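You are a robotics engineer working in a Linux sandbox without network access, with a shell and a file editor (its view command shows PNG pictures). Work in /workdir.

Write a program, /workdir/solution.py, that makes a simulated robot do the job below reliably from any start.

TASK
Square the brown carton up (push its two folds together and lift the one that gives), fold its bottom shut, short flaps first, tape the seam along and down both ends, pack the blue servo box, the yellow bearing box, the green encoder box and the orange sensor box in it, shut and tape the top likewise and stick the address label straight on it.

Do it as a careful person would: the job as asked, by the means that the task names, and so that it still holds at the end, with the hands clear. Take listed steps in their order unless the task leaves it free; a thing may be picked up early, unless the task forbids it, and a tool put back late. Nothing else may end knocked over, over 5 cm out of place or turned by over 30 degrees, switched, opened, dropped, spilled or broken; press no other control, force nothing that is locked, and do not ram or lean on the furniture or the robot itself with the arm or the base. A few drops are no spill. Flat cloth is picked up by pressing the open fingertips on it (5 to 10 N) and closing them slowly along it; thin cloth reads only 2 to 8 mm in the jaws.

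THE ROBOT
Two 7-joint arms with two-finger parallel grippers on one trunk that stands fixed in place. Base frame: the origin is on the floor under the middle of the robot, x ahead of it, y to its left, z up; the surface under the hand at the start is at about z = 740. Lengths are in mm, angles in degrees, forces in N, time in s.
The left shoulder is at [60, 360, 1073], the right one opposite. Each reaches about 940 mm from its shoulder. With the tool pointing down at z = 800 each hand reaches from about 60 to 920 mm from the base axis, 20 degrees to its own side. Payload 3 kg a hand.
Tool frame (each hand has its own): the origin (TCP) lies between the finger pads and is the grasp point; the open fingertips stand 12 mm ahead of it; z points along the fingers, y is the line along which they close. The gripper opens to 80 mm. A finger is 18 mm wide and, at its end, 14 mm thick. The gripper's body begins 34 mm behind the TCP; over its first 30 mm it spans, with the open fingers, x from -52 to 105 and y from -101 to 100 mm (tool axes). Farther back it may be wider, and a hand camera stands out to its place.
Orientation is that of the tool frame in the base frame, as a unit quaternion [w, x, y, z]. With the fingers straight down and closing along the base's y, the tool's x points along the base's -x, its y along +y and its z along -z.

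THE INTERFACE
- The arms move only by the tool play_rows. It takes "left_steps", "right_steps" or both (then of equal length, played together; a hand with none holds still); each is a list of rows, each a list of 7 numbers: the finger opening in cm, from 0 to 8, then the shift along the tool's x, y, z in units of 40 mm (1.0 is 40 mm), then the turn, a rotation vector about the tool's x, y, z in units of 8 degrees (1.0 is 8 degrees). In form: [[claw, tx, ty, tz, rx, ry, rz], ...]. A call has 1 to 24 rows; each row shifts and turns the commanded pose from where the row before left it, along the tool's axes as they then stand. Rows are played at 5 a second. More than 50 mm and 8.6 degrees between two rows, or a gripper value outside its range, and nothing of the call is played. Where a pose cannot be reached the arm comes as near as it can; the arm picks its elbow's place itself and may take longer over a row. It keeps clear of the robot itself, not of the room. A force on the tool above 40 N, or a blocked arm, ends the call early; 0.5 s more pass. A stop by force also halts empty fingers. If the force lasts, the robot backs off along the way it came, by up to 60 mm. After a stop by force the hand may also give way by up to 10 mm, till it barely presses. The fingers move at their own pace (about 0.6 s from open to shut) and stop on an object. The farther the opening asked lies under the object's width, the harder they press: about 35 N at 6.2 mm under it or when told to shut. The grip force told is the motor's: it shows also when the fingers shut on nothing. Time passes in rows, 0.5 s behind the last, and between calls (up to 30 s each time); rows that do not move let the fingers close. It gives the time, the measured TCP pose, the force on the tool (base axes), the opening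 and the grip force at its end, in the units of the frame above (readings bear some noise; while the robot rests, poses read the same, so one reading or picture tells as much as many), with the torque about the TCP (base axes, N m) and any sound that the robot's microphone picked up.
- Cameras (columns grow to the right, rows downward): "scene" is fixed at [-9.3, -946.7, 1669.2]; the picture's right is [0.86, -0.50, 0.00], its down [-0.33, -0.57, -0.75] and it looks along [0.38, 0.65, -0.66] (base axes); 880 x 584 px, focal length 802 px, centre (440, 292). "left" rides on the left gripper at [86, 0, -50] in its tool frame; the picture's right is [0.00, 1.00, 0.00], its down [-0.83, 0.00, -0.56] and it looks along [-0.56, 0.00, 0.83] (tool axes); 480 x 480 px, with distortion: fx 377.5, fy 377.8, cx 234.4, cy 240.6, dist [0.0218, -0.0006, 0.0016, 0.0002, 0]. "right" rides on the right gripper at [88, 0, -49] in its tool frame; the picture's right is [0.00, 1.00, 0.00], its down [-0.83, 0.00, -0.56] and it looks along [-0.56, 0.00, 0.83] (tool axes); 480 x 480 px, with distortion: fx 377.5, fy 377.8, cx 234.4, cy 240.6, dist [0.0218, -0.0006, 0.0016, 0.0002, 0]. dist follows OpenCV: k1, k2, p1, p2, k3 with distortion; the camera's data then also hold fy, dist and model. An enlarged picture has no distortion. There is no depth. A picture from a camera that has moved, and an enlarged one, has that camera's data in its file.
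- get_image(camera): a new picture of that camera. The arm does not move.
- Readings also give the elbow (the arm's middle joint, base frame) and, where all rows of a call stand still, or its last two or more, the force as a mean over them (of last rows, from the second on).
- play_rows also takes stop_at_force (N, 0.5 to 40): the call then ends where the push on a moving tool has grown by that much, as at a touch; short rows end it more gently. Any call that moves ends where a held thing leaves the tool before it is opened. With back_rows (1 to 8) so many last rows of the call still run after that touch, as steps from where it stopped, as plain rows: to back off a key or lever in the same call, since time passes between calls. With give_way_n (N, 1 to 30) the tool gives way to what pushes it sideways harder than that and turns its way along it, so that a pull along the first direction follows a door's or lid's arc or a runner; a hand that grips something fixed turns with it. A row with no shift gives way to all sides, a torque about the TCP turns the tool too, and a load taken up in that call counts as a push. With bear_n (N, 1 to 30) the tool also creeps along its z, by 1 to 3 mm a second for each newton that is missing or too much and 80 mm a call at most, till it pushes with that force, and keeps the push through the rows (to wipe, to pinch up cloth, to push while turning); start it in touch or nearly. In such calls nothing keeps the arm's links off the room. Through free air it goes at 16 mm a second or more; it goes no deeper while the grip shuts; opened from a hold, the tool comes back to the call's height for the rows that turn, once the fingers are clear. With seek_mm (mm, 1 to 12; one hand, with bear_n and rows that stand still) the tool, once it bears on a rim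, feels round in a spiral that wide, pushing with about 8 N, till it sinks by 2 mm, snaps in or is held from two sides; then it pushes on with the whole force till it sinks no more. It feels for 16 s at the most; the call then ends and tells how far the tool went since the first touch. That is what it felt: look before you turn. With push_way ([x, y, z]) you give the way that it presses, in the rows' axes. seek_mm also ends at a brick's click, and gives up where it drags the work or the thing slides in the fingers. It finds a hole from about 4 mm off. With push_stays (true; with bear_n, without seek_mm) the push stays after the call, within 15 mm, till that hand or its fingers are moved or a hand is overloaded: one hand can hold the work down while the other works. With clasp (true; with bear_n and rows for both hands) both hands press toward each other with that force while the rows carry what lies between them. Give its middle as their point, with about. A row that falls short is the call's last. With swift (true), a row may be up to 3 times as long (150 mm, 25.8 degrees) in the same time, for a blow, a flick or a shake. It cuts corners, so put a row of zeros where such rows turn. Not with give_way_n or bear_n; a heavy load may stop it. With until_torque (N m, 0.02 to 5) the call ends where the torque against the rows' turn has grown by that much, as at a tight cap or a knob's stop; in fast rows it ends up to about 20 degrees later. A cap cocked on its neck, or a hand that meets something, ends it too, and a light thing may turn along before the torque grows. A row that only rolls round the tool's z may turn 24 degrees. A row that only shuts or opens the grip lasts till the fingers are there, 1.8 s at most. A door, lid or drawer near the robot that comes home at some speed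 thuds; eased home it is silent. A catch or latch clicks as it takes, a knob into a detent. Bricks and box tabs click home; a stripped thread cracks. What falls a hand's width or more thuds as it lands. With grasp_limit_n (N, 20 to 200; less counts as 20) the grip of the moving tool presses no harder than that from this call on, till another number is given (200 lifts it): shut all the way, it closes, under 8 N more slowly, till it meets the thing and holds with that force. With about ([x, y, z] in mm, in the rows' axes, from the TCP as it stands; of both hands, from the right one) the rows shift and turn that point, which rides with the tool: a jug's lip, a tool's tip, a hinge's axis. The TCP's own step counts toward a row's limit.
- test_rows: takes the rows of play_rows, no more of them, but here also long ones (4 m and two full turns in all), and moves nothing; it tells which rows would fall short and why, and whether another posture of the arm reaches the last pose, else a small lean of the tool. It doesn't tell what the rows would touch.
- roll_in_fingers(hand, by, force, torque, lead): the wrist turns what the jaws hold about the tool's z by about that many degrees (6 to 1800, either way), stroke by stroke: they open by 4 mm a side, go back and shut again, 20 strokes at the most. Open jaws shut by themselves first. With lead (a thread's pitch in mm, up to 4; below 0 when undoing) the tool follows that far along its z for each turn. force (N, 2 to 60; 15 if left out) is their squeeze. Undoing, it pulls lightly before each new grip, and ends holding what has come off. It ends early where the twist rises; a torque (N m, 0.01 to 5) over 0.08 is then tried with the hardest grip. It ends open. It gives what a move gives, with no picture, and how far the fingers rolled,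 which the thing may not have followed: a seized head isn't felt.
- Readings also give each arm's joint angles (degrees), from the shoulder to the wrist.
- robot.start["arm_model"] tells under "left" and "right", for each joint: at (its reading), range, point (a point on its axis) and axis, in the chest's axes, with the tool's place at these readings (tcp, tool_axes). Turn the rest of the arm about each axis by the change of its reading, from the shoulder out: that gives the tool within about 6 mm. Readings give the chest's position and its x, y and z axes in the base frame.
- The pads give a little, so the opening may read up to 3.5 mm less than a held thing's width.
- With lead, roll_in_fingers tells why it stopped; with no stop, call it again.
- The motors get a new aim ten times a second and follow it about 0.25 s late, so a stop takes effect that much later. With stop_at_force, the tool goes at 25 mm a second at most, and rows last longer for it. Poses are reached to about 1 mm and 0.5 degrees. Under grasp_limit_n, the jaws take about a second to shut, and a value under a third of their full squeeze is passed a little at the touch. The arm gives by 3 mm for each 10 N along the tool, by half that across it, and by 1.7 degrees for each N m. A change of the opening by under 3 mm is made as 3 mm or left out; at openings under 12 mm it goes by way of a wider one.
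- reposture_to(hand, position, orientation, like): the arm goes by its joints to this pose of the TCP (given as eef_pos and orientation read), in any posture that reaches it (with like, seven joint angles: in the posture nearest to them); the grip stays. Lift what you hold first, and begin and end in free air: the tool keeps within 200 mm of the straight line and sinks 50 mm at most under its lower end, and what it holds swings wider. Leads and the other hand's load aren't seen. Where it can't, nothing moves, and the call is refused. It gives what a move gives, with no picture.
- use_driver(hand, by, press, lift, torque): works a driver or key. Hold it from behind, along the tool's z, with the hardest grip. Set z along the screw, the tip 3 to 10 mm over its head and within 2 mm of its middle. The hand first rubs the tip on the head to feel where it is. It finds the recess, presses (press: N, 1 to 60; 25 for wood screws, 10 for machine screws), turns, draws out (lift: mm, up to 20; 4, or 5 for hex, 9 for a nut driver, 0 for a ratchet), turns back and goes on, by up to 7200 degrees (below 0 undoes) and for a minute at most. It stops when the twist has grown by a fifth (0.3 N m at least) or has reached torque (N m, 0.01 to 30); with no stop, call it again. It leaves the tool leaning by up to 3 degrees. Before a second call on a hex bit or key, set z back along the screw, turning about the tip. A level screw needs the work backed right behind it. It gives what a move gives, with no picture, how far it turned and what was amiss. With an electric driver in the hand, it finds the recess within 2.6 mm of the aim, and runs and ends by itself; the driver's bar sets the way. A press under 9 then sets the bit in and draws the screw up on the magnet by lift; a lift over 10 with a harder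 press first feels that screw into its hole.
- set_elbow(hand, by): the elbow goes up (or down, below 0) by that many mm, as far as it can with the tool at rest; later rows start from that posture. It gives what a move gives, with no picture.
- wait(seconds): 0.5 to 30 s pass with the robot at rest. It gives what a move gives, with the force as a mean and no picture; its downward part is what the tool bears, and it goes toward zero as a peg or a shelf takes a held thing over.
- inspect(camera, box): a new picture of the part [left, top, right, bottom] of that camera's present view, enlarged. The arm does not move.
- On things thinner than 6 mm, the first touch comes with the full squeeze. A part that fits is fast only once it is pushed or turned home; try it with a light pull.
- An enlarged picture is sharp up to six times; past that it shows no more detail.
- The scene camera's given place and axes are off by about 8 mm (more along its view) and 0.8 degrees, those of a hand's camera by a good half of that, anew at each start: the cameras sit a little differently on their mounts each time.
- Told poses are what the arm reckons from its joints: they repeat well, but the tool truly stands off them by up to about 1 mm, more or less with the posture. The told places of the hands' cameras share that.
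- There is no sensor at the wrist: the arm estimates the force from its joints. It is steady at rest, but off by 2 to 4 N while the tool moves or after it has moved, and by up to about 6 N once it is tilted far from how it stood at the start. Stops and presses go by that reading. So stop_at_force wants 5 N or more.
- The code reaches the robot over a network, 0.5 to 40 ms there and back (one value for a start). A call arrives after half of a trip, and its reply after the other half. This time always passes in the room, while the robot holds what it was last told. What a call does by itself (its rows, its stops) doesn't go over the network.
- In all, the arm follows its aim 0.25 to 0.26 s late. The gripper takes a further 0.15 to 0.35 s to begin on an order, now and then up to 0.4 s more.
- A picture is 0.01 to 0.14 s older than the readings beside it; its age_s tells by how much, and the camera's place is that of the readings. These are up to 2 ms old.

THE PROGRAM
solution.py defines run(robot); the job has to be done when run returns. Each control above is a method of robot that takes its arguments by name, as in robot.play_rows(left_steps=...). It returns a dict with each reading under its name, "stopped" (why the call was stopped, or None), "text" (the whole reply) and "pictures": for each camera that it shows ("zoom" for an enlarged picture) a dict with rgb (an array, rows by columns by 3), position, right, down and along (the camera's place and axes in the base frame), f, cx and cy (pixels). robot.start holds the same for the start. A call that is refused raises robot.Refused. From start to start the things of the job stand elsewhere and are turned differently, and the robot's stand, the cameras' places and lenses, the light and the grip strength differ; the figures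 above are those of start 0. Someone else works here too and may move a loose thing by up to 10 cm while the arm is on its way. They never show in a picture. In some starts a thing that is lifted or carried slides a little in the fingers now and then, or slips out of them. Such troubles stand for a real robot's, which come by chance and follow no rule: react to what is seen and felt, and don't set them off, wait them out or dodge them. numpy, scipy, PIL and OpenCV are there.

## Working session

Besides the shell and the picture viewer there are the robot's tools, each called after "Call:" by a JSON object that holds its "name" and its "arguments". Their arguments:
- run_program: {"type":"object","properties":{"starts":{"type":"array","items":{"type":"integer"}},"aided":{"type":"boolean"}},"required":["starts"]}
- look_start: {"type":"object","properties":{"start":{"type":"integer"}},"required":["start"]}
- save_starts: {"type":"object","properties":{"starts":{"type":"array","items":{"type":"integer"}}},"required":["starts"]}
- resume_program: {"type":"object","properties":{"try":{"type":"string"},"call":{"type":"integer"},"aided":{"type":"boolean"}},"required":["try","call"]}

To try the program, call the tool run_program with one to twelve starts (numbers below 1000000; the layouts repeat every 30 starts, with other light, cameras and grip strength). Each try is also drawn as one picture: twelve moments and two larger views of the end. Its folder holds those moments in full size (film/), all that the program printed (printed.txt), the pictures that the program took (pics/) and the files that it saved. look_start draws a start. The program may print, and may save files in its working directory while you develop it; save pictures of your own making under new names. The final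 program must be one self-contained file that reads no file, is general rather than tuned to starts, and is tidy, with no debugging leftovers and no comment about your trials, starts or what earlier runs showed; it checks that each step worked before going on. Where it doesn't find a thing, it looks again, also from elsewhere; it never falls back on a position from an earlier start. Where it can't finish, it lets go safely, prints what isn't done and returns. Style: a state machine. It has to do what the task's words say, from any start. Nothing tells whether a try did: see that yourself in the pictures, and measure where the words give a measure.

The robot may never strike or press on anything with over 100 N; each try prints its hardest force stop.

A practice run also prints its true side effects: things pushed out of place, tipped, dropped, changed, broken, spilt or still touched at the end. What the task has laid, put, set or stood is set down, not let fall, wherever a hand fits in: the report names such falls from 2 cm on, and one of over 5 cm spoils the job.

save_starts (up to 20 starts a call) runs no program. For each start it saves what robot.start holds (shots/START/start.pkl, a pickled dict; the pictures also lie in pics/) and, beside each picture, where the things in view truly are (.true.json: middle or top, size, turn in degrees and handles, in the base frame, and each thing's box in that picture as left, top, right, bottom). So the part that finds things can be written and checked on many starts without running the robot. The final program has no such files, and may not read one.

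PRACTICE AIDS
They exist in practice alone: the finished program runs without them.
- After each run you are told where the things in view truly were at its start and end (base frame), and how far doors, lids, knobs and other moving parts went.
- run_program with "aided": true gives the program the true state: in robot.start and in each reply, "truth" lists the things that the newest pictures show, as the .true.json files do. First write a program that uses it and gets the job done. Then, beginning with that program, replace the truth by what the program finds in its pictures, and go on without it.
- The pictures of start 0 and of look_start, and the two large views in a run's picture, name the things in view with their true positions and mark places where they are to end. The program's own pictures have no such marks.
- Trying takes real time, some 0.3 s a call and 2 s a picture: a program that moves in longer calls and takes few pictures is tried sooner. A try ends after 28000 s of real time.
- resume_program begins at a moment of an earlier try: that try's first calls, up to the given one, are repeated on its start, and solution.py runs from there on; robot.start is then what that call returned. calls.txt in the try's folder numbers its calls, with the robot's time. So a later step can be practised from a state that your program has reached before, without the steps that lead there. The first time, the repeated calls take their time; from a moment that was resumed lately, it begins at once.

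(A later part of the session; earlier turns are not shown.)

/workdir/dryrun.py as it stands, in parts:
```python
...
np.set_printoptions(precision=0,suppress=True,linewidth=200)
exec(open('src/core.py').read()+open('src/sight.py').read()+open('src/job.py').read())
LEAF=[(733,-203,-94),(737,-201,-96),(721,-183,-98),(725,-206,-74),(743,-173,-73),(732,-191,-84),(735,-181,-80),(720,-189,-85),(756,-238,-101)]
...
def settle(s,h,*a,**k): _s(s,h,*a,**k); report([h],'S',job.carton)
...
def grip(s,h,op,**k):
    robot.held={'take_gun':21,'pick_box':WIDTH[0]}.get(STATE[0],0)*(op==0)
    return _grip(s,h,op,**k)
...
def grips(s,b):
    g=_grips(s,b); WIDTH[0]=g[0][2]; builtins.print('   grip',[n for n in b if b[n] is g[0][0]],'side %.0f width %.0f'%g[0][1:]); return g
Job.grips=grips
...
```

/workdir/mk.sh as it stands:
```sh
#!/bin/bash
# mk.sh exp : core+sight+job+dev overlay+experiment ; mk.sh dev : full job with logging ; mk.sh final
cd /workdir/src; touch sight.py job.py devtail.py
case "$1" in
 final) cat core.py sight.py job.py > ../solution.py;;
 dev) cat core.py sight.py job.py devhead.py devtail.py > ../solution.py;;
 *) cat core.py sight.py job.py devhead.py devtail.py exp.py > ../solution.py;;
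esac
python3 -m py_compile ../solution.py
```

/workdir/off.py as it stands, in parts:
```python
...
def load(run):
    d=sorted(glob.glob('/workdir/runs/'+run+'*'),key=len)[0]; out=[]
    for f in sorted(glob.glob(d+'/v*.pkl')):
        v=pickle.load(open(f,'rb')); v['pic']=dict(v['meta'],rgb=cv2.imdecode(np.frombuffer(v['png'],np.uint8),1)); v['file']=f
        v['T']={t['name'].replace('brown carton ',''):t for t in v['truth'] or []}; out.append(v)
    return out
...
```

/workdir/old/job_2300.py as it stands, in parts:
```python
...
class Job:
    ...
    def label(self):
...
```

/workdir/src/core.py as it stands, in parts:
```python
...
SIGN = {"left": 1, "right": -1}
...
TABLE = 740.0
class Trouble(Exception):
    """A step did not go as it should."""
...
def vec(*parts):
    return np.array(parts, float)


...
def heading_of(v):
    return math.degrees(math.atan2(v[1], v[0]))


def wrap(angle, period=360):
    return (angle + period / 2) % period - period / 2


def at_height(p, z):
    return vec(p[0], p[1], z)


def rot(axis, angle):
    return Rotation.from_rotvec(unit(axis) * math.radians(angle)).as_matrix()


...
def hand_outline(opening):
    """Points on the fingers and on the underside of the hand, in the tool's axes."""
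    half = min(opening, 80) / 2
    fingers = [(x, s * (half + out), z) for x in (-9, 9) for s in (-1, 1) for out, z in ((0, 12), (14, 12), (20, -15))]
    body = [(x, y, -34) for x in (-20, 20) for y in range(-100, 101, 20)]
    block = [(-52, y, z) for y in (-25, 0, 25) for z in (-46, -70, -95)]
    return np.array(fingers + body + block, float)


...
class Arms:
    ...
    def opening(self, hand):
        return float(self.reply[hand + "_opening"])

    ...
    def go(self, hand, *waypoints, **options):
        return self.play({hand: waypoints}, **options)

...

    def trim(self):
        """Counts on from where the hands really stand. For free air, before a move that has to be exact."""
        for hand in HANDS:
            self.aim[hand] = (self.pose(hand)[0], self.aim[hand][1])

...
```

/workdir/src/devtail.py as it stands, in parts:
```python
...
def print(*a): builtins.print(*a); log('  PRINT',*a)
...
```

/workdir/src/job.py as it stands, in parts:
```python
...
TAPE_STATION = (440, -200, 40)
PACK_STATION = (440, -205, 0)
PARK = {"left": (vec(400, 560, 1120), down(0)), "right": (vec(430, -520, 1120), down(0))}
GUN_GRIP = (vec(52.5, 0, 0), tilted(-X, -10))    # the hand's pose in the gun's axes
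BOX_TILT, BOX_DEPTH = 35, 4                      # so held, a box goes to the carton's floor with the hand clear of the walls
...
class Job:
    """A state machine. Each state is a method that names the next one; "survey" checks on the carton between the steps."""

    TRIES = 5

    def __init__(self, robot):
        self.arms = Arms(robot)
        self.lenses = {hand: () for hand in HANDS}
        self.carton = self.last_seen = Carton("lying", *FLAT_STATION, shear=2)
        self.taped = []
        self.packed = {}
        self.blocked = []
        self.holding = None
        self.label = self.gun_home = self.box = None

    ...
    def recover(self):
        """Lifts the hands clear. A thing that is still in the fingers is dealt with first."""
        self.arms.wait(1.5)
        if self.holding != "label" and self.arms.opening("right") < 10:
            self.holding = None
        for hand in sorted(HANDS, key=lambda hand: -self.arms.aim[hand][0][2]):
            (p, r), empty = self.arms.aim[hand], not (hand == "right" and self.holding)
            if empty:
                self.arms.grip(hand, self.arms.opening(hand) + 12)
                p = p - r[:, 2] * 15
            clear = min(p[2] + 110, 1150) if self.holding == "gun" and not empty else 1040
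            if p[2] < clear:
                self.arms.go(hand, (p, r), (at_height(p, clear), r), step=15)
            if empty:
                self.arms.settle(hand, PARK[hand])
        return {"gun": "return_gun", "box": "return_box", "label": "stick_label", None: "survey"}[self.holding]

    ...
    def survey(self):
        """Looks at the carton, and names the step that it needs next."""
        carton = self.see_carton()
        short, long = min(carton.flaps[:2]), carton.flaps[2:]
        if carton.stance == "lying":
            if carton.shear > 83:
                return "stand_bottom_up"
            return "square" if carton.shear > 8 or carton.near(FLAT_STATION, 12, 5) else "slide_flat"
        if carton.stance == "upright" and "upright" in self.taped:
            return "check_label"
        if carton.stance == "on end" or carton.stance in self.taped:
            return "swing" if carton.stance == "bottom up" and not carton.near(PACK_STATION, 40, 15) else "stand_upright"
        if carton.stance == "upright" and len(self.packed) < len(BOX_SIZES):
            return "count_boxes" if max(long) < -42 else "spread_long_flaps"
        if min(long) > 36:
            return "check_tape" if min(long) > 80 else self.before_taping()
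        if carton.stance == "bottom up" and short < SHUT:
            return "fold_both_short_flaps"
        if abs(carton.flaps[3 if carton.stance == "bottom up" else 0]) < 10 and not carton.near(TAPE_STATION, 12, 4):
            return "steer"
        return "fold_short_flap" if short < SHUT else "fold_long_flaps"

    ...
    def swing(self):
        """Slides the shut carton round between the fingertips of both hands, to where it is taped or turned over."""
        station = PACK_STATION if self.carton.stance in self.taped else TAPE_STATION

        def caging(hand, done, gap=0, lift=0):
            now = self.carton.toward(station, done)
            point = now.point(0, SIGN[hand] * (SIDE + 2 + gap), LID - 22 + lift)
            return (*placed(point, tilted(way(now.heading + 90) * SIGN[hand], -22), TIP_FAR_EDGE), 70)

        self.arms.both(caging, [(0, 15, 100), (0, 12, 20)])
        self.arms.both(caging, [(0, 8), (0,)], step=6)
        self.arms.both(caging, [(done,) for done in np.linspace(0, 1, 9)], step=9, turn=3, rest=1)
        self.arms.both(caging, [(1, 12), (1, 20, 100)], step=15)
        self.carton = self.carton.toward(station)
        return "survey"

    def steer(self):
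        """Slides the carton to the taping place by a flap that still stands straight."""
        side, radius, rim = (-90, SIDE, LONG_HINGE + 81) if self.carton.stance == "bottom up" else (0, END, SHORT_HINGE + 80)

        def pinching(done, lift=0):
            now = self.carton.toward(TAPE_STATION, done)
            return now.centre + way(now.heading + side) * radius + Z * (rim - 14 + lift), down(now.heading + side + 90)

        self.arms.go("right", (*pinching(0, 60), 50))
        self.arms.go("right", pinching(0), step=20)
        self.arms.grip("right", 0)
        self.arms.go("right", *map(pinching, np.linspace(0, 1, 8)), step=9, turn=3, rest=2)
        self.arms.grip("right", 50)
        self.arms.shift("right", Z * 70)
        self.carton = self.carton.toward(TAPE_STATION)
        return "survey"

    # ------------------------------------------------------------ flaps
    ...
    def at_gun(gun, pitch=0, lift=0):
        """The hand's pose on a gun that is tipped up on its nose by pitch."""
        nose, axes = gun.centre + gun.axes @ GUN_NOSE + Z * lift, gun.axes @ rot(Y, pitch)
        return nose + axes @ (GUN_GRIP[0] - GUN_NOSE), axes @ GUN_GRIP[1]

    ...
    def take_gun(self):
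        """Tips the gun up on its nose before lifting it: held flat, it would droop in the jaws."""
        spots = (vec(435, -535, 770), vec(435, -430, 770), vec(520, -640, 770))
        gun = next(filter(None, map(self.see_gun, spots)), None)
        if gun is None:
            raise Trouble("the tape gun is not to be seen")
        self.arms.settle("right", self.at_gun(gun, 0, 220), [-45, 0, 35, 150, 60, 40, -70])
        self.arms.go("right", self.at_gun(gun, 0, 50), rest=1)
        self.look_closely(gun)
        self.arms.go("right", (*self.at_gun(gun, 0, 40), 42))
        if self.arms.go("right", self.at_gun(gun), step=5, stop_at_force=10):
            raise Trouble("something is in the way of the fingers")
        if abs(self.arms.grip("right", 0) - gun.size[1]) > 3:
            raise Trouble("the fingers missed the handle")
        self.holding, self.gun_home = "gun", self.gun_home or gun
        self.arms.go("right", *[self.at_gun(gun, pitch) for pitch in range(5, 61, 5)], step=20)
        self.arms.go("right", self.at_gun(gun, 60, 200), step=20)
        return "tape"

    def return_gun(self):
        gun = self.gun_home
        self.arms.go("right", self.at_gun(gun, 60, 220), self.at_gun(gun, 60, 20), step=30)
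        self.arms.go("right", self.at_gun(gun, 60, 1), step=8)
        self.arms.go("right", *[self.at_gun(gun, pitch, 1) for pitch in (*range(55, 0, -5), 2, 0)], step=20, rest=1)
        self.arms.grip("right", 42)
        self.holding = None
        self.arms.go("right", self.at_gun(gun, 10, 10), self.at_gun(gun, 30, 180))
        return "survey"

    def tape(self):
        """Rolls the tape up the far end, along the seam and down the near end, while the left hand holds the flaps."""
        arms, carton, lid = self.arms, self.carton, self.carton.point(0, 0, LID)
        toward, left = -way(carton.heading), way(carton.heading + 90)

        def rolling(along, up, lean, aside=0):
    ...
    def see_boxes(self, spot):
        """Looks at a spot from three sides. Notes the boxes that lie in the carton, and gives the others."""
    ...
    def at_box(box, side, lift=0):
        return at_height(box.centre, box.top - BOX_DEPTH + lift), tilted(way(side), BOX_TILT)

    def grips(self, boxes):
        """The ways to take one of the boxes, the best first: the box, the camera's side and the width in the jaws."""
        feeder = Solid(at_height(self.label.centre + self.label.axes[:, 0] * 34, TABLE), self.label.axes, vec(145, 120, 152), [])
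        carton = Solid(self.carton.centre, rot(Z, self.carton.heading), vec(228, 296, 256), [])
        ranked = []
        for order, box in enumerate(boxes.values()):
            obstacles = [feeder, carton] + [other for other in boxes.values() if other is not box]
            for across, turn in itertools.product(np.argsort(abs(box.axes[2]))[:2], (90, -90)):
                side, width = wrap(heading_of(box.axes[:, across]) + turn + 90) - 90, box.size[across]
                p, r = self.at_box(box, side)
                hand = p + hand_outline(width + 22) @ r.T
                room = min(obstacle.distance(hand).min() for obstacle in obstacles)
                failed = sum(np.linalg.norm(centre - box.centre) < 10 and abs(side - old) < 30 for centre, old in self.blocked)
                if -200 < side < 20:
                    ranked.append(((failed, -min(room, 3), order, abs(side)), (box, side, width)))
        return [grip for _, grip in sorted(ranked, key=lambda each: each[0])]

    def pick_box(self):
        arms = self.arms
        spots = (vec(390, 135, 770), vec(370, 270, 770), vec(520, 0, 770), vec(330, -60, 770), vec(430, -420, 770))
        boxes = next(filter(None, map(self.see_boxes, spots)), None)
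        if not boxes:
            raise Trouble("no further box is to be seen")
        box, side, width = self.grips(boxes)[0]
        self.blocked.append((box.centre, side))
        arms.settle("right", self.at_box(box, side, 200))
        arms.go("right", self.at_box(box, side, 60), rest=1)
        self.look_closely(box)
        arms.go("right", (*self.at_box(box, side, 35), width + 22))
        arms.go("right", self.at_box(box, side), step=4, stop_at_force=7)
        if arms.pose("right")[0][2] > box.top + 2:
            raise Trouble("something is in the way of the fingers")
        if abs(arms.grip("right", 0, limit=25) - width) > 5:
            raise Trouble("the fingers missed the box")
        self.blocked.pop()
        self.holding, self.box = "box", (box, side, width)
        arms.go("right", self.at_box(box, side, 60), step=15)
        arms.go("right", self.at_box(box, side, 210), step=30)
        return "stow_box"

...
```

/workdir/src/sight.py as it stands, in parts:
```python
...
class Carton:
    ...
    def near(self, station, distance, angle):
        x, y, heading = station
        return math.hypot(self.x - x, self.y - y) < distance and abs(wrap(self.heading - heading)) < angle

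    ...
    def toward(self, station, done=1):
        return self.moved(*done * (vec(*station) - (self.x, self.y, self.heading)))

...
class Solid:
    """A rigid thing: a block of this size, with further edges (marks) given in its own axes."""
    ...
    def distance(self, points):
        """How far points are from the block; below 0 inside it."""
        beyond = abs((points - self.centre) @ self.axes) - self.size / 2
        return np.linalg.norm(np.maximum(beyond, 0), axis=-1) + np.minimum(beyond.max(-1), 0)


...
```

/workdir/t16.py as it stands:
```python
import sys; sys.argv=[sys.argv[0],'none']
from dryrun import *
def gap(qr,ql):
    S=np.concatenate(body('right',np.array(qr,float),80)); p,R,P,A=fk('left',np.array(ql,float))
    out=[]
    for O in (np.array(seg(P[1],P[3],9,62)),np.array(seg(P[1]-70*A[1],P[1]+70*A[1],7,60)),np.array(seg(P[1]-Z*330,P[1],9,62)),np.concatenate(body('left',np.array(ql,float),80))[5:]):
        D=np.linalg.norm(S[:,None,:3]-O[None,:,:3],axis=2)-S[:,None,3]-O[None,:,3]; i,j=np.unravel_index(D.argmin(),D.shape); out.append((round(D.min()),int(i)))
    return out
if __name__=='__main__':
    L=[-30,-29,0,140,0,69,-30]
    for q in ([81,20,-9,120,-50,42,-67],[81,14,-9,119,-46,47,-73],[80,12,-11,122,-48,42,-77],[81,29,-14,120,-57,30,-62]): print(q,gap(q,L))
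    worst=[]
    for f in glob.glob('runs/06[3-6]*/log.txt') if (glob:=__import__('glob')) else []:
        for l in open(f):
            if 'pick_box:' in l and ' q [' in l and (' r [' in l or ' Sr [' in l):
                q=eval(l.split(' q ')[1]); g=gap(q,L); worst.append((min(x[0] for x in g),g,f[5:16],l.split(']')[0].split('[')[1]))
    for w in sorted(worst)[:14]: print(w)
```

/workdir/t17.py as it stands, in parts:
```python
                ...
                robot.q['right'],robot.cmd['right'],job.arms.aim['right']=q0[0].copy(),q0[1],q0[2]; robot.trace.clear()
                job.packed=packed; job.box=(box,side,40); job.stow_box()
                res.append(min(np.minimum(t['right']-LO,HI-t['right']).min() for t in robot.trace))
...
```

```bash
cd /workdir; cp src/job.py old/job_071.py; python3 - <<'E'
import re
p='src/job.py'; s=open(p).read()
def rep(a,b):
    global s
    assert s.count(a)==1,(s.count(a),a)
    s=s.replace(a,b)
rep('''PACK_STATION = (440, -205, 0)
''','''PACK_STATION = (440, -205, 0)
SPARE_STATION = (440, -310, 0)
''')
rep("    TRIES = 5\n","    TRIES = 8\n")
rep('''        self.holding = None
        self.label =''','''        self.holding, self.gun_away = None, False
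        self.label =''')
rep('''            (p, r), empty = self.arms.aim[hand], not (hand == "right" and self.holding)
            if empty:
                self.arms.grip(hand, self.arms.opening(hand) + 12)
                p = p - r[:, 2] * 15
            clear = min(p[2] + 110, 1150) if self.holding == "gun" and not empty else 1040
            if p[2] < clear:
                self.arms.go(hand, (p, r), (at_height(p, clear), r), step=15)
            if empty:
                self.arms.settle(hand, PARK[hand])
''','''            if hand == "right" and self.holding:
                self.arms.rise(hand, min(self.arms.aim[hand][0][2] + 110, 1150) if self.holding == "gun" else 1040)
            else:
                self.arms.grip(hand, self.arms.opening(hand) + 12)
                self.arms.rise(hand, 1040, back=15)
                self.arms.settle(hand, PARK[hand])
''')
rep('''        if carton.stance == "upright" and "upright" in self.taped:
''','''        if carton.stance in self.taped and self.gun_away:
            return "tidy_gun"
        if carton.stance == "upright" and "upright" in self.taped:
''')
rep('''    def steer(self):
        """Slides the carton to the taping place by a flap that still stands straight."""''','''    def steer(self, station=TAPE_STATION):
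        """Slides the carton by a flap that still stands straight."""''')
rep('''            now = self.carton.toward(TAPE_STATION, done)
            return now.centre''','''            now = self.carton.toward(station, done)
            return now.centre''')
rep('''        self.carton = self.carton.toward(TAPE_STATION)
        return "survey"
''','''        self.carton = self.carton.toward(station)
        return "survey"

    def make_room(self):
        """Takes the carton away from a box that has come to lie under its flap."""
        return self.steer(SPARE_STATION)
''')
rep('''        self.holding, self.gun_home = "gun", self.gun_home or gun
''','''        self.holding, self.gun_away, self.gun_home = "gun", True, self.gun_home or gun
''')
rep('''        self.arms.grip("right", 42)
        self.holding = None
        self.arms.go("right", self.at_gun(gun, 10, 10), self.at_gun(gun, 30, 180))
        return "survey"
''','''        self.arms.grip("right", 42)
        self.holding, self.gun_away = None, False
        self.arms.go("right", self.at_gun(gun, 10, 10), self.at_gun(gun, 30, 180))
        return "survey"

    def tidy_gun(self):
        """Puts the gun back after it has slipped out of the fingers on its way there."""
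        self.take_gun()
        return "return_gun"
''')
a=s.index('    def grips(self, boxes):'); b=s.index('        self.blocked.append((box.centre, side))')
s=s[:a]+'''    def find_boxes(self):
        """The boxes that are still to be packed. Where they have strayed, they are looked at again from close by."""
        for spot in (vec(390, 135, 770), vec(400, -30, 770), vec(370, 280, 770), vec(540, 0, 770), vec(430, -420, 770)):
            boxes = self.see_boxes(spot)
            if boxes:
                middle = np.mean([box.centre for box in boxes.values()], axis=0)
                return boxes if np.linalg.norm(middle - spot) < 105 else self.see_boxes(middle) or boxes
        return {}

    def grips(self, boxes):
        """The ways to take one of the boxes, the best first: the box, the camera's side, the width in the jaws,
        and the room between the hand and the carton."""
        feeder = Solid(at_height(self.label.centre + self.label.axes[:, 0] * 34, TABLE), self.label.axes, vec(145, 120, 152), [])
        carton = Solid(self.carton.centre, rot(Z, self.carton.heading), vec(228, 296, 256), [])
        shoulder = self.arms.chest + self.arms.model["left"]["point"][1]
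        ranked = []
        for order, box in enumerate(boxes.values()):
            obstacles = [carton, feeder] + [other for other in boxes.values() if other is not box]
            for across, turn in itertools.product(np.argsort(abs(box.axes[2]))[:2], (90, -90)):
                side, width = wrap(heading_of(box.axes[:, across]) + turn + 90) - 90, box.size[across]
                p, r = self.at_box(box, side)
                hand, wrist = p + hand_outline(width + 22) @ r.T, p - 245 * r[:, 2]
                rooms = [obstacle.distance(hand).min() for obstacle in obstacles] + [math.dist(wrist[:2], shoulder[:2]) - 205]
                failed = sum(np.linalg.norm(centre - box.centre) < 10 and abs(side - old) < 30 for centre, old in self.blocked)
                if -200 < side < 20:
                    ranked.append(((failed, -min(*rooms, 3), order, abs(side)), (box, side, width, rooms[0])))
        return [grip for _, grip in sorted(ranked, key=lambda each: each[0])]

    def pick_box(self):
        arms, boxes = self.arms, self.find_boxes()
        box, side, width, room = self.grips(boxes)[0] if boxes else (None, 0, 0, 0)
        if room <= 0 and not self.carton.near(SPARE_STATION, 30, 20):
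            return "make_room"
        if box is None:
            raise Trouble("no further box is to be seen")
'''+s[b:]
open(p,'w').write(s)
p='src/core.py'; s=open(p).read()
rep('''    return np.array(fingers + body + block, float)''','''    camera = [(x, y, z) for x, z in ((75, -34), (105, -34), (115, -60)) for y in (-25, 0, 25)]
    return np.array(fingers + body + block + camera, float)''')
rep('''    def trim(self):''','''    def rise(self, hand, height, back=0):
        """Draws a hand back and up out of the work. Where the arm can't do that, it tries other ways up."""
        for way_out in (-back * self.aim[hand][1][:, 2], 0 * Z, Y * SIGN[hand] * 20 + Z * 20, X * 20 + Z * 20):
            p, r = self.aim[hand]
            try:
                if p[2] < height:
                    self.go(hand, (p + way_out, r), (at_height(p + way_out, height), r), step=15)
                return
            except Trouble as trouble:
                print(f"rise: {trouble}")

    def trim(self):''')
open(p,'w').write(s)
E
sed -i "s/'side %.0f width %.0f'%g\[0\]\[1:\]/'side %.0f width %.0f room %.0f'%g[0][1:]/" dryrun.py
python3 - <<'E'
import pickle
d=pickle.load(open('/workdir/shots/0/start.pkl','rb')); print(d['arm_model']['left']['point'][:2], d['chest position'])
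E
time python3 dryrun.py 2>&1 | tail -70
```

```text
[[60.0, 360.0, 0.0], [60.0, 360.0, 0.0]] [0.0, -0.0, 1072.9]
== spread_long_flaps t=392
  spread_long_flaps:1114 l [ 440. -145.  917.] q [49, 21, 3, 118, 16, 30, -51] arms=54
  spread_long_flaps:1114 r [ 440. -265.  917.] q [1, -11, 10, 158, 31, 34, -104] arms=54
== count_boxes t=409
== pick_box t=409
   grip ['green'] side -2 width 62 room 138
  pick_box:1281 r [350. 181. 779.] q [77, 38, -13, 114, -60, 29, -56] board=10
  pick_box:1288 r [350. 181. 839.] q [76, 30, -10, 117, -56, 33, -62] board=10
== stow_box t=433
== count_boxes t=458
== pick_box t=470
   grip ['blue'] side -2 width 70 room 136
== stow_box t=491
== count_boxes t=521
== pick_box t=533
   grip ['orange'] side -2 width 48 room 44
  pick_box:1281 r [346.  87. 781.] q [67, 29, -6, 129, -80, 29, -42] board=12
  pick_box:1288 r [346.  87. 841.] q [65, 20, -4, 133, -72, 31, -52] board=12
== stow_box t=553
== count_boxes t=576
== pick_box t=588
   grip ['yellow'] side -2 width 52 room 42
  pick_box:1281 r [431.  84. 773.] q [63, 35, -12, 121, -79, 22, -49] board=4
  pick_box:1288 r [431.  84. 833.] q [61, 26, -10, 125, -72, 25, -58] board=4
== stow_box t=609
== count_boxes t=637
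== steer t=657
  steer:1033 r [ 526. -128.  976.] q [1, 3, 25, 131, -2, 47, -102] arms=32
== fold_short_flap t=671
== fold_short_flap t=696
== fold_long_flaps t=721
  fold_long_flaps:1097 l [ 411. -165.  869.] q [37, 27, 16, 122, -39, 12, 37] arms=44
  fold_long_flaps:1097 r [ 469. -235.  869.] q [4, 7, 7, 143, 27, 44, -140] arms=44
  fold_long_flaps:1098 l [ 409. -163.  854.] q [39, 29, 13, 122, -40, 10, 38] arms=46
  fold_long_flaps:1098 r [ 471. -237.  854.] q [4, 9, 7, 143, 27, 42, -141] arms=46
  fold_long_flaps:1100 l [347. -89. 985.] q [26, -3, 31, 143, -5, 17, 12] arms=47
  fold_long_flaps:1100 r [ 533. -311.  985.] q [-1, 2, 2, 128, 18, 66, -140] arms=47
== take_gun t=743
  take_gun:1143 r [ 406. -556.  769.] q [-51, 21, 19, 158, 6, -6, -44] gun=3
  take_gun:1148 r [ 522. -545.  919.] q [-12, 32, -4, 98, -14, 98, -17] gun=3
== tape t=764
  tape:1184 Sl [ 331. -213. 1008.] q [75, 20, -10, 102, -5, 61, 109] arms=56
  tape:1185 l [ 370. -259.  922.] q [73, 36, -9, 90, -3, 57, 107] arms=42
  roll:1178 r [ 543. -113.  976.] q [-24, 37, 35, 106, 46, 92, 35] arms=59 leaf=11
  roll:1178 r [ 529. -125.  976.] q [-25, 35, 35, 109, 46, 92, 33] arms=58 leaf=14
  roll:1178 r [ 526. -128. 1021.] q [-26, 29, 35, 110, 49, 96, 35] arms=59
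  roll:1178 r [ 484. -163. 1030.] q [-31, 20, 35, 120, 51, 99, 17] arms=37
  tape:1192 l [ 370. -259.  882.] q [73, 39, -9, 91, -3, 53, 107] arms=37
  tape:1194 l [ 400. -153.  875.] q [65, 26, -16, 128, -51, -7, 55] arms=44
  roll:1178 r [ 409. -226. 1021.] q [-37, 9, 31, 134, 49, 104, -1] arms=25
  tape:1197 Sr [ 409. -226. 1021.] q [-4, 7, -2, 134, 51, 107, -3] arms=24 carton=-58
  roll:1178 r [ 261. -350.  977.] q [-16, 1, -14, 152, 29, 108, -44] arms=24
  roll:1178 r [ 208. -394.  894.] q [-23, 19, -16, 151, 22, 100, -83] butt=46
  roll:1178 r [ 220. -385.  858.] q [-22, 26, -14, 149, 25, 96, -83] butt=45
  roll:1178 r [ 212. -391.  874.] q [-22, 22, -16, 150, 23, 97, -77] butt=46
  roll:1178 r [ 320. -301. 1106.] q [-10, -12, -9, 142, 39, 121, 20] butt=45
== return_gun t=826
  return_gun:1156 r [ 406. -556.  770.] q [-51, 21, 22, 158, 18, -5, -54] gun=3
  return_gun:1159 r [ 444. -552. 1040.] q [-13, -8, -9, 130, -11, 76, -23] gun=3
== check_tape t=845
== check_label t=856
== take_label t=862
  take_label:1350 r [527. 110. 830.] q [43, 36, 7, 110, -95, 37, 41] board=-4
  take_label:1353 r [497. 110. 916.] q [42, 23, 10, 118, -86, 39, 32] board=-4
== stick_label t=882
== check_label t=924
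The carton is packed, taped and labelled.
== recover t=930
== withdraw t=938
t=940
real	0m18.921s
user	0m18.630s
sys	0m0.153s
```

```bash
cd /workdir; python3 dryrun.py slide_flat,square 2>&1 | grep -A28 "== slide_flat" | cut -c1-140 | head -50; sed -i 's/job.box=(box,side,40)/job.box=(box,side,40)/' t17.py; C='SPARE_STATION' P='[(360,200),(440,60),(380,-40),(440,-70),(360,-100)]' python3 t17.py
```

```text
== slide_flat t=39
  slide_flat:883 l [444. -70. 804.] q [51, 31, -2, 119, -8, 34, -54] 
  slide_flat:883 r [ 389. -322.  807.] q [-24, 5, 26, 164, -31, 15, -38] lim=7
  slide_flat:884 l [444. -70. 771.] q [51, 35, -2, 117, -8, 31, -54] feed=7
  slide_flat:884 r [ 389. -322.  774.] q [-18, 14, 16, 160, -50, 13, -23] 
  slide_flat:885 l [444. -70. 759.] q [50, 37, -2, 117, -9, 30, -53] feed=0
  slide_flat:885 r [ 389. -322.  762.] q [-15, 17, 13, 159, -56, 11, -18] 
  slide_flat:886 l [440. -86. 759.] q [53, 38, -3, 113, -3, 33, -36] feed=0
  slide_flat:886 r [ 475. -342.  762.] q [-22, 23, 18, 146, -51, 17, -46] gun=10
  slide_flat:887 l [440. -86. 859.] q [53, 26, -3, 116, -4, 43, -37] 
  slide_flat:887 r [ 475. -342.  862.] q [-34, 3, 37, 153, -18, 26, -72] 
== square t=56
  square:918 Sr [ 440. -421. 1005.] q [-47, -31, 42, 154, 16, 50, -110] 
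  square:919 l [440.  -9. 826.] q [47, 23, -2, 127, -8, 36, -38] 
  square:919 r [ 440. -421.  825.] q [-71, 12, 56, 155, -50, 23, -58] 
  square:920 l [440. -10. 761.] q [47, 32, -2, 125, -9, 29, -36] 
  square:920 r [ 440. -420.  760.] q [-57, 27, 38, 149, -76, 24, -38] gun=11
  square:922 l [440. -10. 750.] q [47, 34, -2, 124, -10, 28, -36] board=9
  square:925 l [440. -12. 753.] q [47, 33, -2, 124, -10, 28, -36] board=12
  square:925 r [ 440. -418.  755.] q [-56, 28, 37, 148, -77, 24, -37] gun=6
  square:927 l [440. -28. 753.] q [48, 35, -1, 122, -10, 30, -35] board=12
  square:927 r [ 440. -405.  755.] q [-54, 28, 37, 148, -77, 25, -35] gun=6
  square:930 l [440. -23. 753.] q [47, 34, -1, 122, -10, 29, -35] board=12
  square:930 r [ 440. -399.  804.] q [-60, 16, 47, 154, -59, 23, -49] gun=12
  square:930 l [ 440. -110.  754.] q [34, 40, 15, 120, 0, 11, -45] arms=54 board=-10
  square:930 r [ 440. -357.  913.] q [-66, -14, 85, 151, -40, 54, -42] arms=54 DRIFT
  square:935 l [ 450.  130. 1050.] q [6, -19, 20, 143, 25, 52, -79] board=-16
  square:941 r [ 440. -270.  865.] q [-84, -26, 116, 144, -23, 52, -43]  DRIFT
  square:943 r [ 440. -379.  916.] q [-66, -17, 81, 153, -40, 50, -46]  DRIFT
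(360, 200) 91(65)/9/9,9 52(23)/9/9,9 39(-2)/9/9,9 38(30)/9/9,9 72(98)/9/9,9 89(99)/9/9,9 99(99)/9/9,9 99(99)/9/9,9 99(99)/9/9,9
(440, 60) 99(99)/9/9,9 99(99)/9/9,9 99(99)/9/9,9 99(99)/9/9,9 99(99)/9/9,9 99(99)/9/9,9 99(99)/9/9,9 99(99)/9/9,9 99(99)/9/9,9
(380, -40) 99(99)/9/9,9 99(99)/9/9,9 99(99)/9/9,9 99(99)/9/9,9 99(99)/9/9,9 99(99)/9/9,9 99(99)/9/9,9 99(99)/9/9,9 99(99)/9/9,9
(440, -70) 99(99)/9/9,9 99(99)/9/9,9 99(99)/9/9,9 99(99)/9/9,9 99(99)/9/9,9 99(99)/9/9,9 99(99)/9/9,9 99(99)/9/9,9 99(99)/9/9,9
(360, -100) 99(99)/0/0,0 99(99)/9/8,9 99(99)/9/9,9 99(99)/9/9,9 99(99)/9/9,9 99(99)/9/9,9 99(99)/9/9,9 99(99)/9/9,9 99(99)/9/9,9
```

```bash
cd /workdir; ./mk.sh dev; echo "MAX_RECOVER=9" >> solution.py
```

```text
(no output)
```

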